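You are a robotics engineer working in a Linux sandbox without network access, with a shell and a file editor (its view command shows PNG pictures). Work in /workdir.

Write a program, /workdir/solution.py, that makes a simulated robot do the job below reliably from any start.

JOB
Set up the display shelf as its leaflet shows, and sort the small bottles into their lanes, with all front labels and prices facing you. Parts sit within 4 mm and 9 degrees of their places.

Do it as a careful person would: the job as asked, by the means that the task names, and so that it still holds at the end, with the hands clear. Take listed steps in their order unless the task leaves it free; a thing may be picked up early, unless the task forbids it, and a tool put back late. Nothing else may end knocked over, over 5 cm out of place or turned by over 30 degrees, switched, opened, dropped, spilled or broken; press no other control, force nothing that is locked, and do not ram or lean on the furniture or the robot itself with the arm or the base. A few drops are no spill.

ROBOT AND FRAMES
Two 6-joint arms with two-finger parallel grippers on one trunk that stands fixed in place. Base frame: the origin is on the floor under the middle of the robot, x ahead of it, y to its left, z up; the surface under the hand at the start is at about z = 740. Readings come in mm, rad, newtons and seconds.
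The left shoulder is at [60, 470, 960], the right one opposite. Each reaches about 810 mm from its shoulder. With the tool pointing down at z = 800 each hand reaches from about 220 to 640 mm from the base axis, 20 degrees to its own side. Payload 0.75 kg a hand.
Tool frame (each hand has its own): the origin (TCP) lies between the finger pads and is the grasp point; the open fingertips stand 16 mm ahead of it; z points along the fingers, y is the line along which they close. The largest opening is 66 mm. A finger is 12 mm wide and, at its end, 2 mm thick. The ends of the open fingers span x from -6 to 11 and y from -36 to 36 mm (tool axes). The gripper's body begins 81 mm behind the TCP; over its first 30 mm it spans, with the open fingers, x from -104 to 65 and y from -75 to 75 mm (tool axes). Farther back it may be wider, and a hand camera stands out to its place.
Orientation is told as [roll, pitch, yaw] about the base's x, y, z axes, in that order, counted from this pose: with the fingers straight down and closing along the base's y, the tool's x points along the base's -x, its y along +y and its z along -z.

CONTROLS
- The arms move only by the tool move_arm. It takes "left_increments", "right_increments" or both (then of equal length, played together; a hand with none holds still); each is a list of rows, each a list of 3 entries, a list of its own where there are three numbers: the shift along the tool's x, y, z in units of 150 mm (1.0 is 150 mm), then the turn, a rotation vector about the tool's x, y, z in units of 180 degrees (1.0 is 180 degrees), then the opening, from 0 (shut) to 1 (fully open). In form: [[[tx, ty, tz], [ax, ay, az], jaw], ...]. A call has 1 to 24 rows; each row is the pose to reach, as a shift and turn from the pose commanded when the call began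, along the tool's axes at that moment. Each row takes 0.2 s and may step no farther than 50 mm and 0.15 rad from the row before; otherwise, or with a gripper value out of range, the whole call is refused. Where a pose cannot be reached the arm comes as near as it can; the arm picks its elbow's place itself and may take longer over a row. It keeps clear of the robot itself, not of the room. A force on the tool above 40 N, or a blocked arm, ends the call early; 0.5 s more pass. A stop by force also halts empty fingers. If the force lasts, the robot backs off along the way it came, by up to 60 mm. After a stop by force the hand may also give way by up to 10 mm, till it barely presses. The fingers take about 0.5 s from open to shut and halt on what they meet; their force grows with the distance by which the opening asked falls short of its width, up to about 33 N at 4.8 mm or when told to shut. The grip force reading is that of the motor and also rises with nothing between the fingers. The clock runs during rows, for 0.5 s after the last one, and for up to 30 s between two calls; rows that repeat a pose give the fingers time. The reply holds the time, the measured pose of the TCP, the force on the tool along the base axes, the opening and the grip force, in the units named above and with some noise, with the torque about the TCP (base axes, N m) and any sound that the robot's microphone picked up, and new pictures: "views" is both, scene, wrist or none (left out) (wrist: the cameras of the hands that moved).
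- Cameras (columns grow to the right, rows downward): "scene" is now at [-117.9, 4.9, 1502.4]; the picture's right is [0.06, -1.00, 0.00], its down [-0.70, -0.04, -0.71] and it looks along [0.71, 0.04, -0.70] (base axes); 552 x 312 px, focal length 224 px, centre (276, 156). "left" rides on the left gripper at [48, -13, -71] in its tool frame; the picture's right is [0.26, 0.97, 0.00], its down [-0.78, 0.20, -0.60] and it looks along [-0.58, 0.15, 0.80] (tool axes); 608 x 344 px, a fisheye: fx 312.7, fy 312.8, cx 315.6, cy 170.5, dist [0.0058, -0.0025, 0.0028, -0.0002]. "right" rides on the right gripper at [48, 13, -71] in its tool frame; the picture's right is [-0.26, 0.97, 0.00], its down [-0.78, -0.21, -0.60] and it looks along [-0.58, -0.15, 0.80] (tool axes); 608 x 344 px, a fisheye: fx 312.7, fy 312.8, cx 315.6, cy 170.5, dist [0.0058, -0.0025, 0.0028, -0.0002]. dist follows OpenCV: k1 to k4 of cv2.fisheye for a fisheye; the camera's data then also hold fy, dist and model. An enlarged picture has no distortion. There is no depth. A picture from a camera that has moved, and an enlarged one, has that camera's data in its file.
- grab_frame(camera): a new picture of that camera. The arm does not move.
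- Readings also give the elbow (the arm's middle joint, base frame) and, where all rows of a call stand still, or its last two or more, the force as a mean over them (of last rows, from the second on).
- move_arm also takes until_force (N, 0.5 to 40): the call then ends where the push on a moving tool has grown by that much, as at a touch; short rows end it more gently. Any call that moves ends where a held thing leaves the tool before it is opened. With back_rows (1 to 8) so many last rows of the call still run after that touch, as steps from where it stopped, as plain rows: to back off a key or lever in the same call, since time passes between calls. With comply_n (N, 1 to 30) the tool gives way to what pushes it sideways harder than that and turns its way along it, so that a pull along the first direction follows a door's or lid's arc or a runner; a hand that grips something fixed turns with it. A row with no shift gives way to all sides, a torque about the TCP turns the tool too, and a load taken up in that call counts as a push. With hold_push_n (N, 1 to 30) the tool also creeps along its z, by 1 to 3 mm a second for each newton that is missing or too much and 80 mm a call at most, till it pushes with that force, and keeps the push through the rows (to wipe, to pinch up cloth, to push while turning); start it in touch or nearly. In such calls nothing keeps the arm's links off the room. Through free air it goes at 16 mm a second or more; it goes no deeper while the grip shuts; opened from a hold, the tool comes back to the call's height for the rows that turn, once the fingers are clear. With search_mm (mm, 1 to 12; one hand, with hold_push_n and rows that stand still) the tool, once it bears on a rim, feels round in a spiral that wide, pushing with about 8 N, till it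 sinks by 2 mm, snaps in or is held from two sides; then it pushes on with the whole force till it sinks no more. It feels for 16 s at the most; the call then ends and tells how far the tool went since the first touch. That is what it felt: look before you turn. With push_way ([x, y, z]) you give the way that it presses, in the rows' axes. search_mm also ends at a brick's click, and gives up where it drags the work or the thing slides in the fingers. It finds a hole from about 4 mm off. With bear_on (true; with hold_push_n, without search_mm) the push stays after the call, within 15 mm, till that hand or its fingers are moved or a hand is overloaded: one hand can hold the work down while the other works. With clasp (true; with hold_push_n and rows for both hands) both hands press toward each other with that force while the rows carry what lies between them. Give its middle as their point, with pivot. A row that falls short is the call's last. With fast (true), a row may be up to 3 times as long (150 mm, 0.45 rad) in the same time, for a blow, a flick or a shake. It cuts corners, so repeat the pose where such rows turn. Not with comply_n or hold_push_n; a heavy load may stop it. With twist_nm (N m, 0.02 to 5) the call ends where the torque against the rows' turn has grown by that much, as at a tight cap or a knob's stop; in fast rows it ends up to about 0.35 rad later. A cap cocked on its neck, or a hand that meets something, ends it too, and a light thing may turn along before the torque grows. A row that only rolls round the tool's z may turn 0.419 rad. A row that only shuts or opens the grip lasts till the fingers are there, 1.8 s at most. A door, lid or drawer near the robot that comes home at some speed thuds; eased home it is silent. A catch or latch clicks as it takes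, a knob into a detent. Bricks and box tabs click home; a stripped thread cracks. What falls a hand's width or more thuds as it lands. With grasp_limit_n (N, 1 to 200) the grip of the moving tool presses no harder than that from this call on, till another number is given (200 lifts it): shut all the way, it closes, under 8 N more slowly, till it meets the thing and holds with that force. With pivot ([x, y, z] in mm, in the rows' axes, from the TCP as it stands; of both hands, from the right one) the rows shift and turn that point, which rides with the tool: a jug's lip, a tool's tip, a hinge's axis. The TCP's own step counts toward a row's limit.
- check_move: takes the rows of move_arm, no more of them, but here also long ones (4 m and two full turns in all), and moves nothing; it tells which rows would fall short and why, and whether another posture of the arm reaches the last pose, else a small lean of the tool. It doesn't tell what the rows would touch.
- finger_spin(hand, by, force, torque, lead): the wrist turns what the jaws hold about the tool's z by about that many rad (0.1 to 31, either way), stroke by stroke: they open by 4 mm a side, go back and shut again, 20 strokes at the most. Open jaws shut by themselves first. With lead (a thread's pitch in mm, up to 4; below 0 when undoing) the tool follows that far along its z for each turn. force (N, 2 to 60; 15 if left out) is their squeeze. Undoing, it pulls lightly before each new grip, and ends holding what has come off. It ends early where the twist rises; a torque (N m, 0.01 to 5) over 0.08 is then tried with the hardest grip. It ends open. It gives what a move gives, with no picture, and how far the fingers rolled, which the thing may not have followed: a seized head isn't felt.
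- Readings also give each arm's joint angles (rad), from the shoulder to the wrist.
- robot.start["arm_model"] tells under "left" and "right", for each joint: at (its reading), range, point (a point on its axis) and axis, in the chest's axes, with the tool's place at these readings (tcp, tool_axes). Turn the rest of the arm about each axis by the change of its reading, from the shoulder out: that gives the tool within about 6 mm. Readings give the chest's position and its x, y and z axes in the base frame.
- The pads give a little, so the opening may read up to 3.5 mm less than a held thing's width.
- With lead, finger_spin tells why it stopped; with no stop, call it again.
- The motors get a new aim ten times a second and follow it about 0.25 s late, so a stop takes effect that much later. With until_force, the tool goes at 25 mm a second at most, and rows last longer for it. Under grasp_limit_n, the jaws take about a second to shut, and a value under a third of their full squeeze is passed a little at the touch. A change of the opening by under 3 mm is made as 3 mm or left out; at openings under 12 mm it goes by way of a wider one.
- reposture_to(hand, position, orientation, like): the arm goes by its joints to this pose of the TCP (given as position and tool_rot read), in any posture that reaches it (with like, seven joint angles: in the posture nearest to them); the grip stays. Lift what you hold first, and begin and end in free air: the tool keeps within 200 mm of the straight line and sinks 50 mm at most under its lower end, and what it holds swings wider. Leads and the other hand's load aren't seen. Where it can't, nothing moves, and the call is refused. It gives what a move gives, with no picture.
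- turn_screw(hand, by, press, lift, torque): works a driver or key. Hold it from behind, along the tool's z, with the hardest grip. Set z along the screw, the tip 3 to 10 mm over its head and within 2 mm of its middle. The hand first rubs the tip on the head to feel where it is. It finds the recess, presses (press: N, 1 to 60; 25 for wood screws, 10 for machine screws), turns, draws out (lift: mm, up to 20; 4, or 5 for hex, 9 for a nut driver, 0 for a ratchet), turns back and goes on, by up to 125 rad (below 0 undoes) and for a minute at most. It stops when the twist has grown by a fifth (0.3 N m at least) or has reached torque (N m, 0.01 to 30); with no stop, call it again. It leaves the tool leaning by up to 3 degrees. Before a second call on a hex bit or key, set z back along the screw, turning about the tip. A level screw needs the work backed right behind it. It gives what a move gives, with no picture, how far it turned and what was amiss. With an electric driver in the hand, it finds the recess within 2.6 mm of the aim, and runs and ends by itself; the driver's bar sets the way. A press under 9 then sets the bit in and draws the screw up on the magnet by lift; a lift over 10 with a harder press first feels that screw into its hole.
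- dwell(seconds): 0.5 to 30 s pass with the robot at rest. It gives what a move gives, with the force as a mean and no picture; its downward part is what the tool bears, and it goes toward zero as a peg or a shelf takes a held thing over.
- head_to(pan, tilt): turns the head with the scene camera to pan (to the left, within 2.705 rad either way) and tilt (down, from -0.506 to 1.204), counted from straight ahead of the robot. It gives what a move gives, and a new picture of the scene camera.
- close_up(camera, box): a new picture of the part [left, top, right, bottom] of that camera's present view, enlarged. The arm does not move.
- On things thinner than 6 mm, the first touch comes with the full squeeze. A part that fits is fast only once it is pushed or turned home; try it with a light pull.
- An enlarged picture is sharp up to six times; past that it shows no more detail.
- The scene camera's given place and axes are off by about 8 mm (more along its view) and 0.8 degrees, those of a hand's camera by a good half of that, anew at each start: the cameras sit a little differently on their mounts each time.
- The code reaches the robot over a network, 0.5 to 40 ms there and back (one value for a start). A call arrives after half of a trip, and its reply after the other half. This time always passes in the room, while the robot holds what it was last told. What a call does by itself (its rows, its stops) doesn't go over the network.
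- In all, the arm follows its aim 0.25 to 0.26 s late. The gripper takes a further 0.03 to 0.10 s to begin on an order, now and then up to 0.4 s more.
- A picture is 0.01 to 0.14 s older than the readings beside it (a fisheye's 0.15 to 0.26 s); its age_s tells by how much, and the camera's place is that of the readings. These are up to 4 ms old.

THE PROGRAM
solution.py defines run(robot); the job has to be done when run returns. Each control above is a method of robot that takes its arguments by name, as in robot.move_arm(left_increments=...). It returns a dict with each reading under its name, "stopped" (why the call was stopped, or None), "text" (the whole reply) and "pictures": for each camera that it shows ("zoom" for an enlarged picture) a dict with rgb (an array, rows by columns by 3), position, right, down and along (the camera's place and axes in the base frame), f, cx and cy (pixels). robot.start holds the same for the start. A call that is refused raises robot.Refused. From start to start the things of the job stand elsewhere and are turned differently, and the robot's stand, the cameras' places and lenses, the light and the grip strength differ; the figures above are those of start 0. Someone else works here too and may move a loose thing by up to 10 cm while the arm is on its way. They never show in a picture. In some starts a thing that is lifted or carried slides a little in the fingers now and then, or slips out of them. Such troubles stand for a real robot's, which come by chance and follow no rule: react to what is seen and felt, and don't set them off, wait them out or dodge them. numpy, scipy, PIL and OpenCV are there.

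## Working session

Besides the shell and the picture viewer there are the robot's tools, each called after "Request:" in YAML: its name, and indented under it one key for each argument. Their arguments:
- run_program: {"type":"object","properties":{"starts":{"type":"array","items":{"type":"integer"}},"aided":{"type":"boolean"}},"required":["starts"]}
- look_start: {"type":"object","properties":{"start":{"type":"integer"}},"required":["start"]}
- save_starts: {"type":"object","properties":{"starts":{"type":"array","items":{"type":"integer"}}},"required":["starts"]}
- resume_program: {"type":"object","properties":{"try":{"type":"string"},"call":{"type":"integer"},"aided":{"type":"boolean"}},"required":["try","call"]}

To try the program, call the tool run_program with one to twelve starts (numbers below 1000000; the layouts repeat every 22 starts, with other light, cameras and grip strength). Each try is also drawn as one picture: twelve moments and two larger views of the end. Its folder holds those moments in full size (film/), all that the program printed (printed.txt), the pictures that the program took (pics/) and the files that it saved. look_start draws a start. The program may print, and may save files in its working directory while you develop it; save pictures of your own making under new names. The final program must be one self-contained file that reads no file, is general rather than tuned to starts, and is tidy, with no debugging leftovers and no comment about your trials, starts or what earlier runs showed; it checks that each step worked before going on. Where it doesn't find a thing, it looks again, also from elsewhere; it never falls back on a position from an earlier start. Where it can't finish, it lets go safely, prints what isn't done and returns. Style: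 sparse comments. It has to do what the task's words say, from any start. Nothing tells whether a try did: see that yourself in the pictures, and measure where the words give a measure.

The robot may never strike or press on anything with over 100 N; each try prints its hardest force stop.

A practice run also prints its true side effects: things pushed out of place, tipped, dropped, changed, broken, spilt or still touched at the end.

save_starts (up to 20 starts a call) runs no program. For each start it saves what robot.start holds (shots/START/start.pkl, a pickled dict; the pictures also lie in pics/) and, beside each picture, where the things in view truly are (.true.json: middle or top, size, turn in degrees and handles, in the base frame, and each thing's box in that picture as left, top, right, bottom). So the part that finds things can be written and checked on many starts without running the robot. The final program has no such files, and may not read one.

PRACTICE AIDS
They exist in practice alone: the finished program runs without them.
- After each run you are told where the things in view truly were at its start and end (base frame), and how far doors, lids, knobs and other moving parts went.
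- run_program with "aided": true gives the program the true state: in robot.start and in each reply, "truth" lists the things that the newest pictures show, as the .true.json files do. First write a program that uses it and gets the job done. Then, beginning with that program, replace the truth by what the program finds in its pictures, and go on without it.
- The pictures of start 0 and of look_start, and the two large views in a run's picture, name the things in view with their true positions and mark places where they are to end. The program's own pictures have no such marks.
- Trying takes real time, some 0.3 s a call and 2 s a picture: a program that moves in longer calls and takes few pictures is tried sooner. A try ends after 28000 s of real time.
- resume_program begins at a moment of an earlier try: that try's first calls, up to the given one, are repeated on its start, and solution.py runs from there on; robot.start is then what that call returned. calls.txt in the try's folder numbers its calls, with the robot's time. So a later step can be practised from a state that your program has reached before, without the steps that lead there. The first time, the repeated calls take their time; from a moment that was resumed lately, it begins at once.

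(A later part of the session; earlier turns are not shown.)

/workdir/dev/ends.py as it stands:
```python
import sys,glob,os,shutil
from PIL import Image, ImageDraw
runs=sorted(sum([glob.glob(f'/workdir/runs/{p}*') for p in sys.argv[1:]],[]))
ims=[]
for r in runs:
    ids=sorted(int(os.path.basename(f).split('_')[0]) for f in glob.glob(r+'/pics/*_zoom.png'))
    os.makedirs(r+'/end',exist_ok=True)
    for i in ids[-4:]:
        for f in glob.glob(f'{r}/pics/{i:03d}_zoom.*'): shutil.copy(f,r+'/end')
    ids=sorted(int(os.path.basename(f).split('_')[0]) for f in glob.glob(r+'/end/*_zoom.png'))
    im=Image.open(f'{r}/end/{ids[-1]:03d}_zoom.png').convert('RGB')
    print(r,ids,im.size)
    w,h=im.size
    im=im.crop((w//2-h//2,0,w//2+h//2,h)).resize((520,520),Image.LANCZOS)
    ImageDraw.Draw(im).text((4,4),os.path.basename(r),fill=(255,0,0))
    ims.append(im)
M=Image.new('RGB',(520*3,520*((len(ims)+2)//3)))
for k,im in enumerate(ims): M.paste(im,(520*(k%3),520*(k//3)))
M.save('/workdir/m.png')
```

View /workdir/runs/039_start290/film.png

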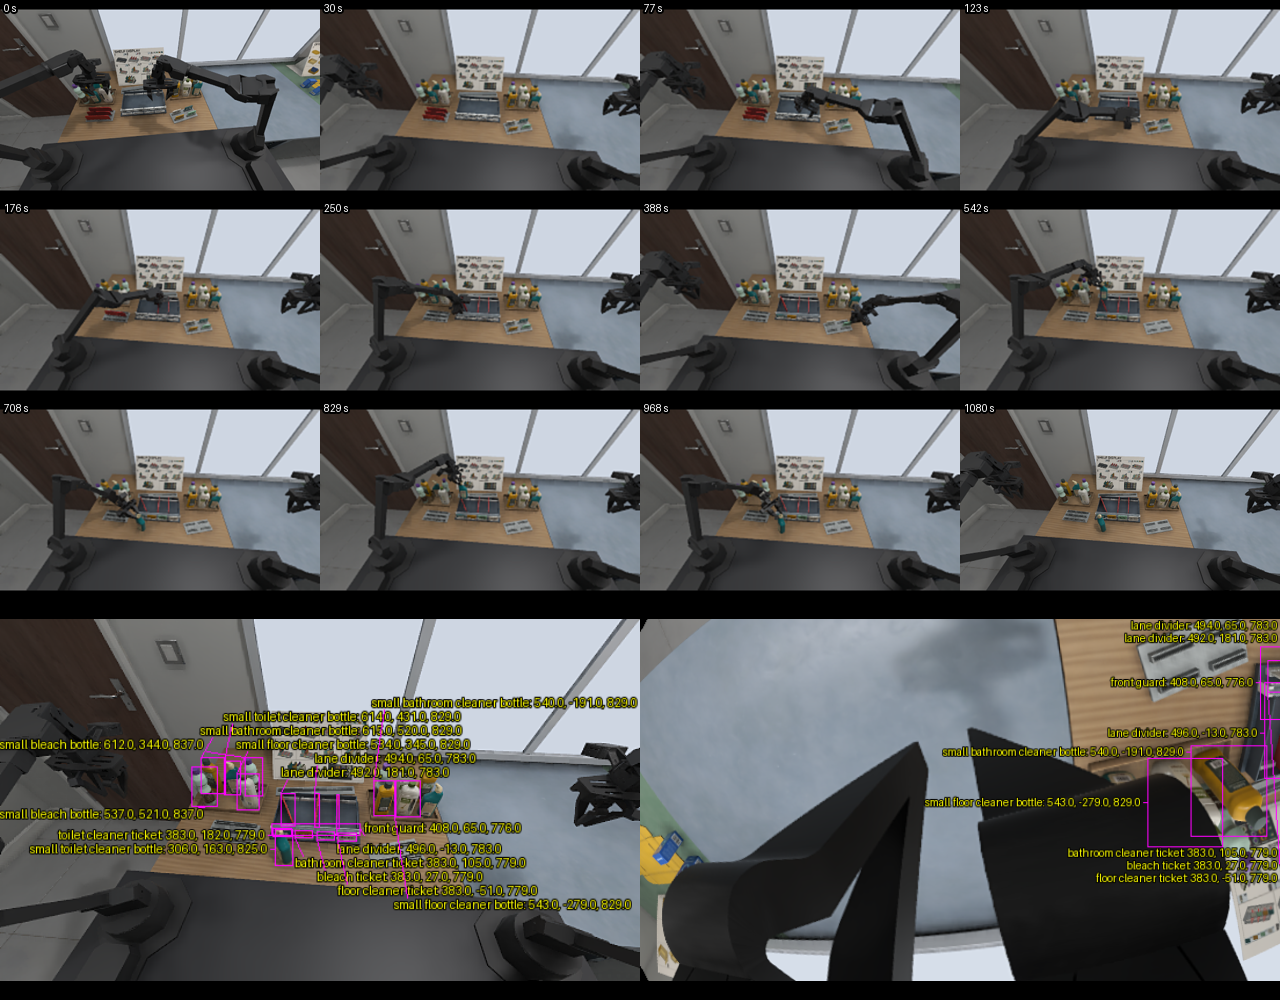

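```bash
cd /workdir; python3 dev/ends.py 039; ls runs/039_start290 runs/039_start290/film; head -c 1500 runs/039_start290/calls.txt; echo; grep -n -i -E "stop|left the" runs/039_start290/calls.txt | cut -c1-260 | head -40
```

```text
/workdir/runs/039_start290 [901, 902, 910, 911] (608, 608)
/workdir/runs/039_start291 [1016, 1020, 1021, 1025] (552, 312)
/workdir/runs/039_start293 [1254, 1259, 1260, 1264] (552, 312)
/workdir/runs/039_start295 [1196, 1200, 1201, 1205] (552, 312)
/workdir/runs/039_start297 [1117, 1121, 1122, 1126] (552, 312)
/workdir/runs/039_start299 [1142, 1146, 1147, 1152] (552, 312)
runs/039_start290:
calls.txt
end
film
film.png
pics
printed.txt
solution.py

runs/039_start290/film:
00_0s.png
01_30s.png
02_77s.png
03_123s.png
04_176s.png
05_250s.png
06_388s.png
07_542s.png
08_708s.png
09_829s.png
10_968s.png
11_1080s.png
1 1.2 s head_to
2 3.1 s move_arm
3 6.0 s move_arm
4 6.7 s reposture_to
5 8.7 s move_arm
6 12.2 s move_arm
7 12.9 s reposture_to
8 12.9 s close_up
9 12.9 s close_up
10 12.9 s close_up
11 12.9 s close_up
12 16.9 s close_up
13 19.6 s close_up
14 23.3 s close_up
15 23.9 s close_up
16 24.3 s close_up
17 24.5 s close_up
18 24.7 s close_up
19 25.1 s close_up
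20 25.6 s close_up
21 26.0 s close_up
22 26.4 s close_up
23 26.9 s close_up
24 27.0 s close_up
25 27.5 s close_up
26 27.9 s close_up
27 27.9 s close_up
28 28.0 s close_up
29 28.2 s close_up
30 28.4 s close_up
31 28.6 s close_up
32 28.7 s close_up
33 28.9 s close_up
34 29.0 s close_up
35 29.1 s close_up
36 29.3 s close_up
37 29.4 s close_up
38 29.6 s close_up
39 29.7 s close_up
40 33.5 s close_up
41 33.5 s close_up
42 36.8 s close_up
43 36.8 s close_up
44 42.7 s close_up
45 42.8 s close_up
46 46.7 s move_arm
47 46.9 s close_up
48 50.7 s move_arm
49 50.9 s close_up
50 55.3 s move_arm
51 55.6 s close_up
52 59.1 s move_arm
53 59.4 s close_up
54 63.3 s move_arm
55 64.0 s reposture_to
56 68.3 s move_arm
57 68.5 s close_up
58 72.3 s move_arm
59 72.5 s close_up
60 76.9 s move_arm
61 77.1 s close_up
62 80.7 s move_arm
63 80.9 s close_up
64 88.0 s move_arm
65 88.8 s reposture_to
66 92.7 s move_arm
67 94.0 s move_arm
68 94.1 s close_up
69 94.3 s close_up
70 96.6 s move_arm
71 97.7 s move_arm
72 98.4 s move_arm
73 100.5 s move_arm
74 100.5 s close_up
75 100.8 s close_up
76 103.2 s move_arm
77 103.2 s close_up
78 103.5 s close_up
79 108.4 s 
```

```bash
cd /workdir && wc -l src/*.py && cat src/g_job.py
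```

```text
   276 src/a_geom.py
   163 src/b_models.py
    36 src/b_products.py
   260 src/c_vision.py
    49 src/c_wide.py
   213 src/d_kin.py
   279 src/e_plan.py
   355 src/f_site.py
   533 src/g_job.py
  2164 total


# ---------------------------------------------------------------- handling

SLIDE, CREEP = spread(1, 0.1, 7, 0.1, 3, 0.2), spread(0.3, 0.1, 0.7, 0.12, 0.5, 0.15)


def grip_axes(part):
    """A frame between the pads, in a held part's axes: y is across the pads and z is the way that it would slide."""
    down = -part.parent.T[2, :3]
    return inv(part.local) @ pose(*PADS) @ about("y", np.arctan2(down[0], down[2]))


def barely_held(part):
    return apply(inv(part.local), PADS)[2] > (part.shape.high[2] - 1 if part.kind.flat else part.kind.cap[2] + 9)


def seat_under(part):
    approach, play = (SLOT_APPROACH, SLOT_PLAY) if part.kind.flat else (TABLE_APPROACH, BOTTLE_PLAY)
    return Seat(part.parent, part.local, approach, play)


def wander(part):
    """How a part may be off when it is left alone: a plate within its slot's plane, a bottle on its floor."""
    if part.kind.flat:
        return spread(0.3, 2, 2, 1.5, 0.7, 0.2)
    return spread(3, 3, 3, 1.5, 1.5, 3) if part.fallen else spread(2, 2, 0.3, 0.5, 0.5, 3)


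def holding_at(part, seat, offset):
    """The hand's pose that has a held part at an offset from its seat.

    A plate's free end keeps off the slot's end. A bottle is aimed short, as the arm gives outward on setting it down.
    """
    hold = inv(part.local)
    if part.kind.flat:
        return seat.at(offset) @ pose(y=np.clip(hold[1, 3] / 130, -0.8, 0.8)) @ hold
    return pose(*0.7 * unit((part.parent.base.T - seat.T)[:2, 3])) @ seat.at(offset) @ hold


def sits(part, seat, distance, degrees):
    middle = pose(z=part.shape.high[2] / 2)
    off, angle = apart(part.T @ middle, seat.T @ middle)
    return off < distance and angle < degrees * DEG


def pinched(kind, local):
    """A part's pose in the hand, once the fingers have centred it and squared it to their pads."""
    if kind.flat:
        pivot = PADS - local[:3, 0] * apply(inv(local), PADS)[0]
        turn = np.cross(local[:3, 0], (0, np.sign(local[1, 0]), 0))
    else:
        pivot, turn = apply(local, kind.cap), np.cross(local[:3, 2], local[:3, 2] * (1, 0, 1))
    return pose(*pivot * (1, 0, 1), turn=turn) @ pose(*-pivot) @ local


def hover(part, hand):
    """The hand's pose lifted till its fingertips are clear above a part."""
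    tips = apply(hand, finger_shape(0).edges[:, 0])[:, 2].min()
    return pose(z=np.clip(apply(part.T, part.shape.skin)[:, 2].max() + 14 - tips, 25, 70)) @ hand


class Handler:
    """Moves the hands, and picks up and puts down parts."""

    def __init__(self, site):
        self.site, self.arms, self.resting = site, site.arms, set()

    def clear_view(self):
        for arm in self.arms:
            here = arm.hand.T[:2, 3]
            arm.go(pose(*here - 80 * unit(here - arm.shoulder[:2, 3]), 1080) @ DOWN, free=False)
            arm.go(arm.rest, free=False)
            arm.anchor()
            self.resting.add(arm)

    def travel(self, arm, goal, margins=(18, 10, 4)):
        """Moves an empty hand to a pose, with the other arm out of the way."""
        if goal is not arm.rest:
            self.rest(*(other for other in self.arms if other is not arm))
            self.resting.discard(arm)
        relief = Relief(self.site.things())
        for margin in margins:
            path = find_path(arm, arm.hand.T, goal, arm.hand.shape.skin, relief, margin)
            if path:
                for waypoint in legs(arm, path + [goal]):
                    arm.go(waypoint, 1.0 if margin > 15 else 0.5)
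                return
        raise Trouble(f"the {arm.side} hand has no free way")

    def rest(self, *arms):
        for arm in arms:
            if arm not in self.resting:
                self.travel(arm, arm.rest)
                arm.anchor()
                self.resting.add(arm)

    def calibrate(self, arm):
        """Looks at the fingers and the shelf from several postures, which shows the arm's and its camera's errors."""
        site, side = self.site, np.sign(arm.shoulder[1, 3])
        views = [(-70, 110, 190, 0, -5), (-10, 170, 160, -70, 0), (-60, 40, 150, 25, 0), (-70, 120, 110, -40, 25),
                 (-40, 130, 130, -20, -15), (-90, 150, 170, -30, 10), (-50, 90, 210, 10, 0)]
        seen = 0
        for x, y, z, spin, tilt in views:
            goal = site.fixtures["shelf"].T @ pose(x, side * y, z) @ about("z", side * spin * DEG)
            goal = goal @ about("y", -tilt * DEG) @ DOWN
            for _ in range(8):
                if arm.solve(goal[None])[1][0] < 0.12:
                    away = unit(goal[:3, 3] - arm.shoulder[:3, 3])
                    goal[:3, :3] = pose(turn=np.cross(away, (0, 0, 0.12)))[:3, :3] @ goal[:3, :3]
                    goal[:2, 3] -= 12 * away[:2]
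            margin = 25 if seen else 45
            goals = raised(goal, range(0, 100, 10))
            free = Relief(site.things()).admits(arm, goals, arm.hand.shape.skin, margin)
            if not free.any():
                continue
            self.travel(arm, goals[free.argmax()], (margin, margin - 8))
            shot = site.hand_shot(arm)
            fingers = fit(shot, [arm.hand], lambda: [(arm.hand.shape, arm.hand.T)], 0.5) or 0
            seen += (site.fit(shot, site.landmarks(), 0.6) or 0) >= 0.6 and fingers >= 0.5
            if seen == 4:
                return
        if seen < 2:
            raise Trouble(f"the {arm.side} hand's camera does not find the shelf")

    def settle(self, arm, goal, points, tolerance, tries=5):
        """Corrects the hand till these points of it are where the goal has them; height counts less."""
        for _ in range(tries):
            off = norm((apply(goal, points) - apply(arm.hand.T, points)) * (1, 1, 0.45), axis=-1).max()
            if off < tolerance and apart(goal, arm.hand.T)[1] < 1.5 * DEG:
                break
            arm.go(goal, 0.35)

    def misses(self, arm, part, *leeway):
        """Looks at a part with the head's and the hand's camera; tells whether it is missing where it should show."""
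        shots = [self.site.scene_shot(part), self.site.hand_look(arm)]
        return self.site.spot(shots[::-1] if part.fallen else shots, part, *leeway) is False

    def advance(self, hop):
        if hop.part.fallen and hop.seat:
            self.drag(hop.arm, hop.part, hop.grasp, hop.seat.T @ inv(hop.part.T))
        elif hop.arm.held is None:
            self.pick(hop.arm, hop.part, hop.grasp, hop.hold)
        elif hangs_over(hop.part, hop.seat) or self.carry(hop.arm, hop.seat):
            self.put(hop.arm, hop.seat)

    def reach(self, arm, part, grasp, opening):
        """Puts the open fingers round a part, unless a closer look calls for a new plan."""
        planned, arm.opening = part.T @ grasp, opening
        arm.picks.append(planned)
        self.travel(arm, hover(part, planned))
        part.loosen(wander(part) if part.fallen else spread(0.5, 0.5, 0.1, 0.1, 0.1, 0.3))
        if self.misses(arm, part, wander(part) if part.fallen else spread(3, 3, 0.1, 0.1, 0.1, 4)):
            self.site.parts.remove(part)
            raise Trouble(f"the {part.name} is not where it was")
        distance, angle = apart(part.T @ grasp, planned)
        if distance > (4 if part.fallen else 8) or angle > 10 * DEG:
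            return False
        self.settle(arm, hover(part, part.T @ grasp), (0, 0, 10), 3.0)
        self.settle(arm, part.T @ grasp, (0, 0, 10), 1.5, 2 if part.fallen else 5)
        return True

    def drag(self, arm, part, grasp, move):
        if self.reach(arm, part, grasp, FULL_OPENING):
            try:
                arm.grip(30, 15)
                arm.go(move @ arm.hand.T, 0.2, free=False)
            finally:
                part.reset(arm.hand.T @ inv(grasp), wander(part))
                arm.grip(FULL_OPENING)
            arm.go(hover(part, arm.hand.T), 0.2, free=False)

    def pick(self, arm, part, grasp, hold):
        kind, fallen = part.kind, part.fallen
        if not self.reach(arm, part, grasp, approach_opening(kind, grasp)):
            return
        try:
            if not arm.squeeze(kind):
                raise Trouble(f"the fingers missed the {part.name}")
        except Trouble:
            self.back_off(arm, part)
            self.site.parts.remove(part)
            raise
        arm.held, part.origin = part, seat_under(part)
        part.reset(pinched(kind, inv(arm.hand.T) @ part.T), np.zeros(6), arm.hand)
        part.loosen(spread(1, 0.6, 1, 0.7, 1.5, 0.4 if kind.flat else 1.5), inv(part.local))
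        if fallen:
            self.swing_up(arm, hold)
        arm.go(pose(z=30) @ arm.hand.T, 0.25, free=False)
        self.look_at_held(arm)
        if barely_held(part):
            self.put(arm, part.origin)

    def swing_up(self, arm, hold):
        """Raises a fallen bottle in a grip so light that it turns upright between the pads."""
        part = arm.held
        poses, grasps = swing(part.T, inv(part.local), hold)
        part.origin = Seat(None, pose(z=self.site.floor_at(part.T) - part.T[2, 3]) @ upright(part.T),
                           TABLE_APPROACH, BOTTLE_PLAY)
        forces = [3, 5, 8]
        arm.squeeze(part.kind, forces.pop())
        for T, grasp in zip(poses[1:], grasps[1:]):
            arm.go(T @ grasp, 0.3, free=False)
            self.find_swung(arm)
            while forces and lean_of(part.T) > lean_of(T) + 14 * DEG:
                arm.squeeze(part.kind, forces.pop())
                self.find_swung(arm)
        arm.squeeze(part.kind)

    def find_swung(self, arm):
        """Finds how far a held part has turned between the pads."""
        site, part = self.site, arm.held
        shots, axes = [site.scene_shot(part, border=40), site.hand_look(arm)], grip_axes(part)
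        part.loosen(SLIDE if part.kind.flat else spread(1, 0.1, 2, 1, 7, 2), axes)
        before = site.belief.save()
        outcomes = [(0.8, before)]
        for angle in np.arange(-45, 46, 15) * DEG:
            part.local = part.local @ axes @ about("y", angle) @ inv(axes)
            share = sum(site.fit(shot, [part], 0.5) or 0 for shot in shots)
            outcomes.append((share - 0.15 * abs(angle), site.belief.save()))
            site.belief.restore(before)
        site.belief.restore(max(outcomes, key=lambda outcome: outcome[0])[1])

    def look_at_held(self, arm):
        part = arm.held
        part.loosen(CREEP * (1 if part.kind.flat else 2), grip_axes(part))
        if arm.width < arm.opening + 0.8 or self.misses(arm, part, SLIDE, grip_axes(part), 0.3):
            raise Trouble(f"the {part.name} is not seen in the fingers")

    def carry(self, arm, seat):
        """Brings a held part over a seat; tells whether it stayed as it was in the fingers."""
        part, held = arm.held, arm.held.local
        for margin in (18, 12, 8):
            path = carry_path(arm, part.kind, arm.hand.T, inv(held), seat, Relief(self.site.things(part)), margin)
            for waypoint in legs(arm, path or []):
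                arm.go(waypoint, 0.7 if margin > 10 else 0.4)
                self.look_at_held(arm)
                if apart(held, part.local)[0] > 6 or apart(held, part.local)[1] > 8 * DEG:
                    return False
            if path:
                return True
        raise Trouble(f"there is no free way for the {part.name}")

    def put(self, arm, seat):
        """Lines a held part up and lowers it. A plate that does not go in is tried a little to each side."""
        part = arm.held
        allowed = np.array((3.5, 7, 3.5) if part.kind.flat else (1.8, 1.8, 4.5) if seat.holder else (9, 9, 4.5))
        way_in = seat.approach[1:][-2 if hangs_over(part, seat) else 0:]
        nudges = [(0, 0), (0, 1.5), (0, -1.5), (-2, 0), (2, 0), (0, 3), (0, -3)] if part.kind.flat else 5 * [(0, 0)]
        for attempt, nudge in enumerate(nudges):
            shift = np.abs(seat.local[:3, :2]) @ nudge
            for offset in seat.approach[-2:] if attempt else way_in:
                self.line_up(arm, seat, shift + offset, 2.0)
                self.look_at_held(arm)
                self.line_up(arm, seat, shift + offset, 1.0 if offset is seat.approach[-1] else 2.0)
            if (self.lower(arm, seat, shift) < allowed + 0.4 * min(attempt, 4)).all():
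                return self.release(arm, seat)
            arm.go(pose(z=seat.approach[-2][2] - foot_error(part, seat)[:, 2].min()) @ arm.hand.T, 0.25, free=False)
            part.loosen(spread(0.7, 0.1, 2, 0.3, 2.5, 0.2), grip_axes(part))
            self.look_at_held(arm)
        raise Trouble(f"the {part.name} does not go into its place")

    def line_up(self, arm, seat, offset, tolerance):
        part = arm.held
        self.settle(arm, holding_at(part, seat, offset), apply(part.local, foot_of(part)), tolerance, 7)

    def lower(self, arm, seat, shift):
        """Lowers a held part in stages till it holds the hand back; gives how far it then is off its seat."""
        part, left, aim = arm.held, seat.approach[-1][2], 0
        for _ in range(7):
            aim = max(left - 12, aim - 4 if aim < 0 else -4)
            goal = holding_at(part, seat, shift + (0, 0, aim))
            arm.go(goal, 0.15, free=False)
            lag = (arm.hand.T - goal)[2, 3]
            if aim > 10:
                self.look_at_held(arm)
            left = foot_error(part, seat)[:, 2].mean()
            if lag > 10.5 or (lag > 3 and left < (2 if part.kind.flat else 4.5)):
                break
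        self.look_at_held(arm)
        error = foot_error(part, seat)
        return np.r_[np.abs(error[:, :2]).max(0), max(left, *error[:, 2])]

    def release(self, arm, seat):
        part, arm.held = arm.held, None
        base = np.eye(4) if seat.holder is None else seat.holder.T
        part.reset(inv(base) @ part.T, spread(1.5, 1.5, 1.5, 2, 2, 2), seat.holder)
        part.pin(seat.holder, seat.local, seat.play)
        if seat.holder is self.site.fixtures["shelf"]:
            self.site.shelved.add(part.kind)
        arm.go(arm.hand.T, free=False)
        self.back_off(arm, part)
        if self.misses(arm, part, wander(part)):
            self.site.parts.remove(part)
            raise Trouble(f"the {part.name} did not stay where it was put")

    def back_off(self, arm, part):
        above = part.shape.skin[part.shape.skin[:, 2] > apply(inv(part.T) @ arm.hand.T, PADS)[2]]
        width = 2 * np.abs(apply(inv(arm.hand.T) @ part.T, above)[:, 1]).max(initial=arm.width / 2)
        arm.grip(np.clip(width + (8 if part.kind.flat else 14), approach_opening(part.kind), FULL_OPENING))
        arm.go(hover(part, arm.hand.T), 0.35)

    def let_go(self, arm):
        part, arm.held = arm.held, None
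        part.reset(part.T, UPRIGHT)
        self.back_off(arm, part)


def legs(arm, path):
    return [waypoint for last, waypoint in zip([arm.hand.T] + path, path) if not np.allclose(last, waypoint, atol=1e-3)]


# ---------------------------------------------------------------- the job

def both_ways(kind, seats):
    return [seat.turned(angle) for seat in seats for angle in (0, np.pi)[:1 + kind.reversible]]


@dataclass(eq=False)
class Step:
    kind: Kind
    seat: Seat
    place: str
    part: Part = None

    def met_by(self, part, distance, degrees):
        return any(sits(part, seat, distance, degrees) for seat in both_ways(self.kind, [self.seat]))

    def blocked_by(self, part):
        """Whether a bottle stands in the lane in front of this step's place, or one of another kind on it."""
        if self.kind.flat or part.kind.flat or isinstance(part.parent, Hand):
            return False
        (x, y), (depth, lane) = (inv(self.seat.holder.T) @ part.T)[:2, 3], self.seat.local[:2, 3]
        return 0 < x < depth + (-30 if part.kind is self.kind else 30) and abs(y - lane) < LANE / 2


class Job:
    def __init__(self, robot):
        self.site = Site(robot)
        self.arms, self.handler, self.steps, self.dropped = self.site.arms, Handler(self.site), [], set()

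    def run(self):
        self.handler.clear_view()
        complete = self.site.search(self.site.overview())
        if "shelf" not in self.site.fixtures or self.site.order is None:
            complete = self.look_around()
        if "shelf" not in self.site.fixtures or self.site.order is None:
            raise Trouble("the shelf or its leaflet is not to be found")
        for arm in self.arms:
            self.handler.calibrate(arm)
        if not complete:
            self.look_around()
        self.steps = self.leaflet_steps()
        for _ in range(2 * len(self.steps)):
            if self.pending():
                self.do(self.pending()[0])
                if not self.pending():
                    self.review()

    def pending(self):
        return [step for step in self.steps if not step.part]

    def leaflet_steps(self):
        """Within each of the leaflet's steps the place farthest from the stock comes first."""
        site, shelf = self.site, self.site.fixtures["shelf"]
        dividers = [Step(DIVIDER, site.slots(DIVIDER)[lane], f"right of lane {lane + 1}") for lane in range(3)]
        guard = [Step(GUARD, site.slots(GUARD)[0], "in its slot")]
        tickets, bottles = [], []
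        for lane, k in enumerate(site.order):
            tickets.append(Step(TICKETS[k], site.slots(TICKETS[k])[lane], f"at lane {lane + 1}"))
            for x, row in zip(BOTTLE_XS, ("back", "middle", "front")):
                seat = Seat(shelf, pose(x, LANES[lane], DECK) @ pose(*BOTTLES[k].origin), LANE_APPROACH, BOTTLE_PLAY)
                bottles.append(Step(BOTTLES[k], seat, f"in the {row} of lane {lane + 1}"))
        for group, name in ((dividers, "divider stand"), (tickets, "ticket stand")):
            group.sort(key=lambda step: -apart(step.seat.T, site.fixtures.get(name, shelf).T)[0])
        return dividers + guard + tickets + bottles

    def relays(self, part):
        """Free seats where a part can be set down for a new grip: slots for plates, bare table for bottles."""
        site = self.site
        if part.kind.flat:
            aim = self.pending()[0].seat
            return both_ways(part.kind, [seat for seat in site.slots(part.kind)
                                         if site.is_free(seat.T, part) and apart(seat.T, aim.T)[0] > 15])
        places = np.array([pose(*place) for place in site.bare]).reshape(-1, 4, 4)
        places = places[Relief(site.things(part)).clears(places, np.array([(0, 0, 61)]), 60)]
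        chosen = {norm(places[:, :2, 3] - (290, y), axis=1).argmin() for y in (-160, 0, 160) if len(places)}
        places = [places[k] @ turn for k in chosen for turn in turns_on(0, range(0, 360, 30))]
        places += [part.origin.T] if isinstance(part.parent, Hand) else []
        return [Seat(None, place, TABLE_APPROACH, BOTTLE_PLAY) for place in places]

    def plan(self, part, goals=None, without=None):
        """The next hop toward the goals or, without goals, onto any relay seat."""
        relays, relief, eye = self.relays(part), Relief(self.site.things(part, without)), self.site.camera.T[:3, 3]
        if part.fallen:
            return cheapest([plan_raising(self.arms, part, relief, eye), plan_dragging(self.arms, part, relief)])
        if goals is None:
            goals, relays = relays, []
        return plan_hop(self.arms, part, goals, relays, relief, eye) if goals else None

    def choose(self, step, parts):
        """The next hop. Bottles in front of the place are taken out first, and so are neighbours that hem a part in."""
        arm, goals = self.carrier(), both_ways(step.kind, [step.seat])
        ahead = list(filter(step.blocked_by, self.site.parts))
        if arm:
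            if ahead or arm.held.kind is not step.kind or not self.site.is_free(step.seat.T, arm.held):
                goals = [seat for seat in self.relays(arm.held) if apart(seat.T, arm.held.origin.T)[0] > 60]
            return self.plan(arm.held, goals)
        if ahead:
            parts, goals = [max(ahead, key=lambda part: apart(part.T, step.seat.T)[0])], None
        parts = [part for part in parts if part.fallen or step.met_by(part, 30, 360)] or parts
        hop = cheapest(self.plan(part, goals) for part in parts)
        if hop:
            return hop
        pairs = [(part, other) for part in parts for other in self.loose() if 0 < apart(part.T, other.T)[0] < 180]
        pairs = [(part, other) for part, other in pairs if self.plan(part, goals, other)] or pairs
        return cheapest(self.plan(other) for _, other in pairs)

    def loose(self):
        return [part for part in self.site.parts if all(part is not step.part for step in self.steps)]

    def carrier(self):
        return next((arm for arm in self.arms if arm.held), None)

    def do(self, step):
        """Works on a step through its troubles; after every second one the part is gripped anew."""
        for arm in self.arms:
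            arm.picks.clear()
        for attempt in range(8):
            try:
                if attempt:
                    self.recover()
                if attempt % 2 == 0:
                    self.set_aside()
                return self.bring(step)
            except Trouble as trouble:
                print(f"Trouble: {trouble}.")
        raise Trouble(f"the {step.kind.name} does not get {step.place}")

    def bring(self, step):
        """Plans and makes one move after another till a part sits in the step's place."""
        for moves in range(16):
            allowed = 3.5 if step.kind.flat else min(1.9 + 0.07 * moves, 2.8)
            parts = [] if self.carrier() else [part for part in self.loose() if part.kind is step.kind]
            step.part = next((part for part in parts if step.met_by(part, allowed, 6)), None)
            if step.part:
                return
            hop = self.choose(step, parts)
            if not hop:
                break
            for other in self.steps:
                if other.part is hop.part:
                    other.part = None
            self.handler.advance(hop)
        raise Trouble(f"no {step.kind.name} can be brought {step.place}")

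    def set_aside(self):
        """Puts what a hand holds on a relay seat."""
        for _ in range(4):
            hop = self.carrier() and self.plan(self.carrier().held)
            if hop:
                self.handler.advance(hop)

    def recover(self):
        """Feels whether a held part is still there; with empty hands, checks everything."""
        arm = self.carrier()
        if arm:
            part = arm.held
            if arm.squeeze(part.kind):
                return self.handler.find_swung(arm)
            self.dropped.add(part.kind)
            try:
                self.handler.let_go(arm)
                self.handler.rest(arm)
            finally:
                self.site.parts.remove(part)
        self.review()
        for kind in filter(self.site.lacks, self.dropped):
            raise Trouble(f"the {kind.name} slipped out and is not to be found")

    def review(self):
        """Checks every part with the arms out of the way, and searches for those that are gone."""
        site = self.site
        self.handler.rest(*self.arms)
        waiting = list(site.parts)
        while waiting:
            group = [part for part in waiting if apart(part.T, waiting[0].T)[0] < 220]
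            shot = site.scene_shot(*group)
            for part in group:
                waiting.remove(part)
                if part.fallen or site.spot([shot], part, wander(part)) is False:
                    site.parts.remove(part)
        for step in self.steps:
            if step.part not in site.parts or not step.met_by(step.part, 5 if step.kind.flat else 3, 7.5):
                step.part = None
        if any(map(site.lacks, STOCK)):
            self.look_around()

    def look_around(self):
        """Searches with the head's camera, and then with the hands' cameras from above."""
        site = self.site
        self.handler.rest(*self.arms)
        if site.search(site.overview(), bool(self.steps)):
            return True
        for arm, (x, y, spin) in itertools.product(self.arms, ((480, 420, 0), (440, 200, -40), (280, 300, 0))):
            side = np.sign(arm.shoulder[1, 3])
            self.handler.travel(arm, pose(x, side * y, 1040) @ about("z", side * spin * DEG) @ about("y", 0.1) @ DOWN)
            if site.search(site.hand_look(arm), bool(self.steps)):
                return True
        return False

    def leave(self):
        """Sets down what a hand still holds, as low as it can, and clears the hands."""
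        for arm in self.arms:
            if arm.held:
                part = arm.held
                lower = raised(arm.hand.T, range(0, -300, -3))
                points = np.vstack([arm.hand.shape.skin, apply(part.local, part.shape.skin)])
                free = Relief(self.site.things(part)).admits(arm, lower, points, 0)
                arm.go(lower[max(free.argmin() - 1, 0)], 0.3, free=False)
                self.handler.let_go(arm)
        self.handler.rest(*self.arms)


def run(robot):
    job = Job(robot)
    for stage in (job.run, job.set_aside, job.leave):
        try:
            stage()
        except (Trouble, robot.Refused, np.linalg.LinAlgError) as trouble:
            print(f"Stopped: {trouble}.")
    undone = [f"the {step.kind.name} {step.place}" for step in job.pending()] if job.steps else ["the whole job"]
    print(f"Not done: {', '.join(undone)}." if undone else "The display is set up.")
```

```bash
cd /workdir/runs/039_start290 && awk '$2>490 && $2<720' calls.txt | tr '\n' ';' | sed 's/move_arm/M/g; s/close_up/c/g; s/ s / /g' | fold -w 220; echo; ls pics | sed -n '1,12p'; ls pics | wc -l; cat pics/$(ls pics | grep json | sed -n 400p)
```

```text
399 491.1 c;400 491.5 c;401 491.7 c;402 491.8 c;403 499.9 M;404 499.9 c;405 500.2 c;406 502.5 M;407 504.0 M;408 506.1 M;409 506.1 c;410 506.4 c;411 508.5 M;412 508.5 c;413 508.8 c;414 510.9 M;415 510.9 c;416 511.2 c;417 
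513.8 M;418 513.8 c;419 514.1 c;420 516.9 M;421 516.9 c;422 517.2 c;423 519.2 M;424 519.2 c;425 519.5 c;426 521.9 M;427 523.8 M;428 525.7 M;429 527.6 M;430 529.5 M;431 531.5 M;432 533.4 M;433 533.4 c;434 533.7 c;435 536.
5 M;436 538.5 M;437 540.4 M;438 542.3 M;439 544.2 M;440 546.2 M;441 548.1 M;442 550.0 M;443 551.9 M;444 553.9 M;445 555.8 M;446 557.7 M;447 559.6 M;448 561.5 M;449 561.5 c;450 561.8 c;451 563.0 M;452 563.0 c;453 563.2 c;
454 568.7 M;455 568.7 c;456 569.0 c;457 572.2 M;458 573.7 M;459 575.1 M;460 576.4 M;461 577.7 M;462 579.0 M;463 579.0 c;464 579.3 c;465 581.1 M;466 582.4 M;467 583.5 M;468 585.2 M;469 587.2 M;470 587.2 c;471 587.4 c;472 
589.8 M;473 589.8 c;474 590.1 c;475 592.2 M;476 593.7 M;477 593.7 c;478 594.0 c;479 596.1 M;480 597.4 M;481 597.4 c;482 597.7 c;483 599.4 M;484 600.5 M;485 601.6 M;486 602.8 M;487 603.9 M;488 605.0 M;489 606.7 M;490 606.
7 c;491 607.0 c;492 608.3 M;493 609.2 M;494 611.5 M;495 611.5 c;496 611.8 c;497 616.3 M;498 621.4 M;499 621.4 c;500 621.7 c;501 624.2 M;502 625.6 M;503 627.7 M;504 627.8 c;505 628.0 c;506 630.5 M;507 630.5 c;508 630.8 c;
509 634.8 M;510 634.8 c;511 635.1 c;512 637.1 M;513 637.1 c;514 637.4 c;515 639.8 M;516 641.8 M;517 643.7 M;518 645.6 M;519 647.5 M;520 649.4 M;521 651.4 M;522 651.4 c;523 651.6 c;524 654.5 M;525 656.5 M;526 658.4 M;527 
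660.3 M;528 662.2 M;529 664.1 M;530 666.0 M;531 668.0 M;532 669.9 M;533 671.8 M;534 673.7 M;535 675.8 M;536 678.0 M;537 680.1 M;538 680.1 c;539 680.3 c;540 683.5 M;541 685.6 M;542 687.8 M;543 689.9 M;544 692.0 M;545 694.
1 M;546 696.2 M;547 698.4 M;548 699.1 reposture_to;549 699.9 M;550 699.9 c;551 700.1 c;552 704.8 M;553 704.8 c;554 705.0 c;555 707.7 M;556 707.7 c;557 708.0 c;558 709.7 M;559 711.0 M;560 712.1 M;561 712.1 c;562 712.4 c;5
63 714.0 M;564 715.1 M;565 716.4 M;566 718.2 M;567 719.7 M;568 719.7 c;
000_left.json
000_left.png
000_right.json
000_right.png
000_scene.json
000_scene.png
001_scene.json
001_scene.png
010_zoom.json
010_zoom.png
011_zoom.json
011_zoom.png
762cat: pics/: Is a directory
```

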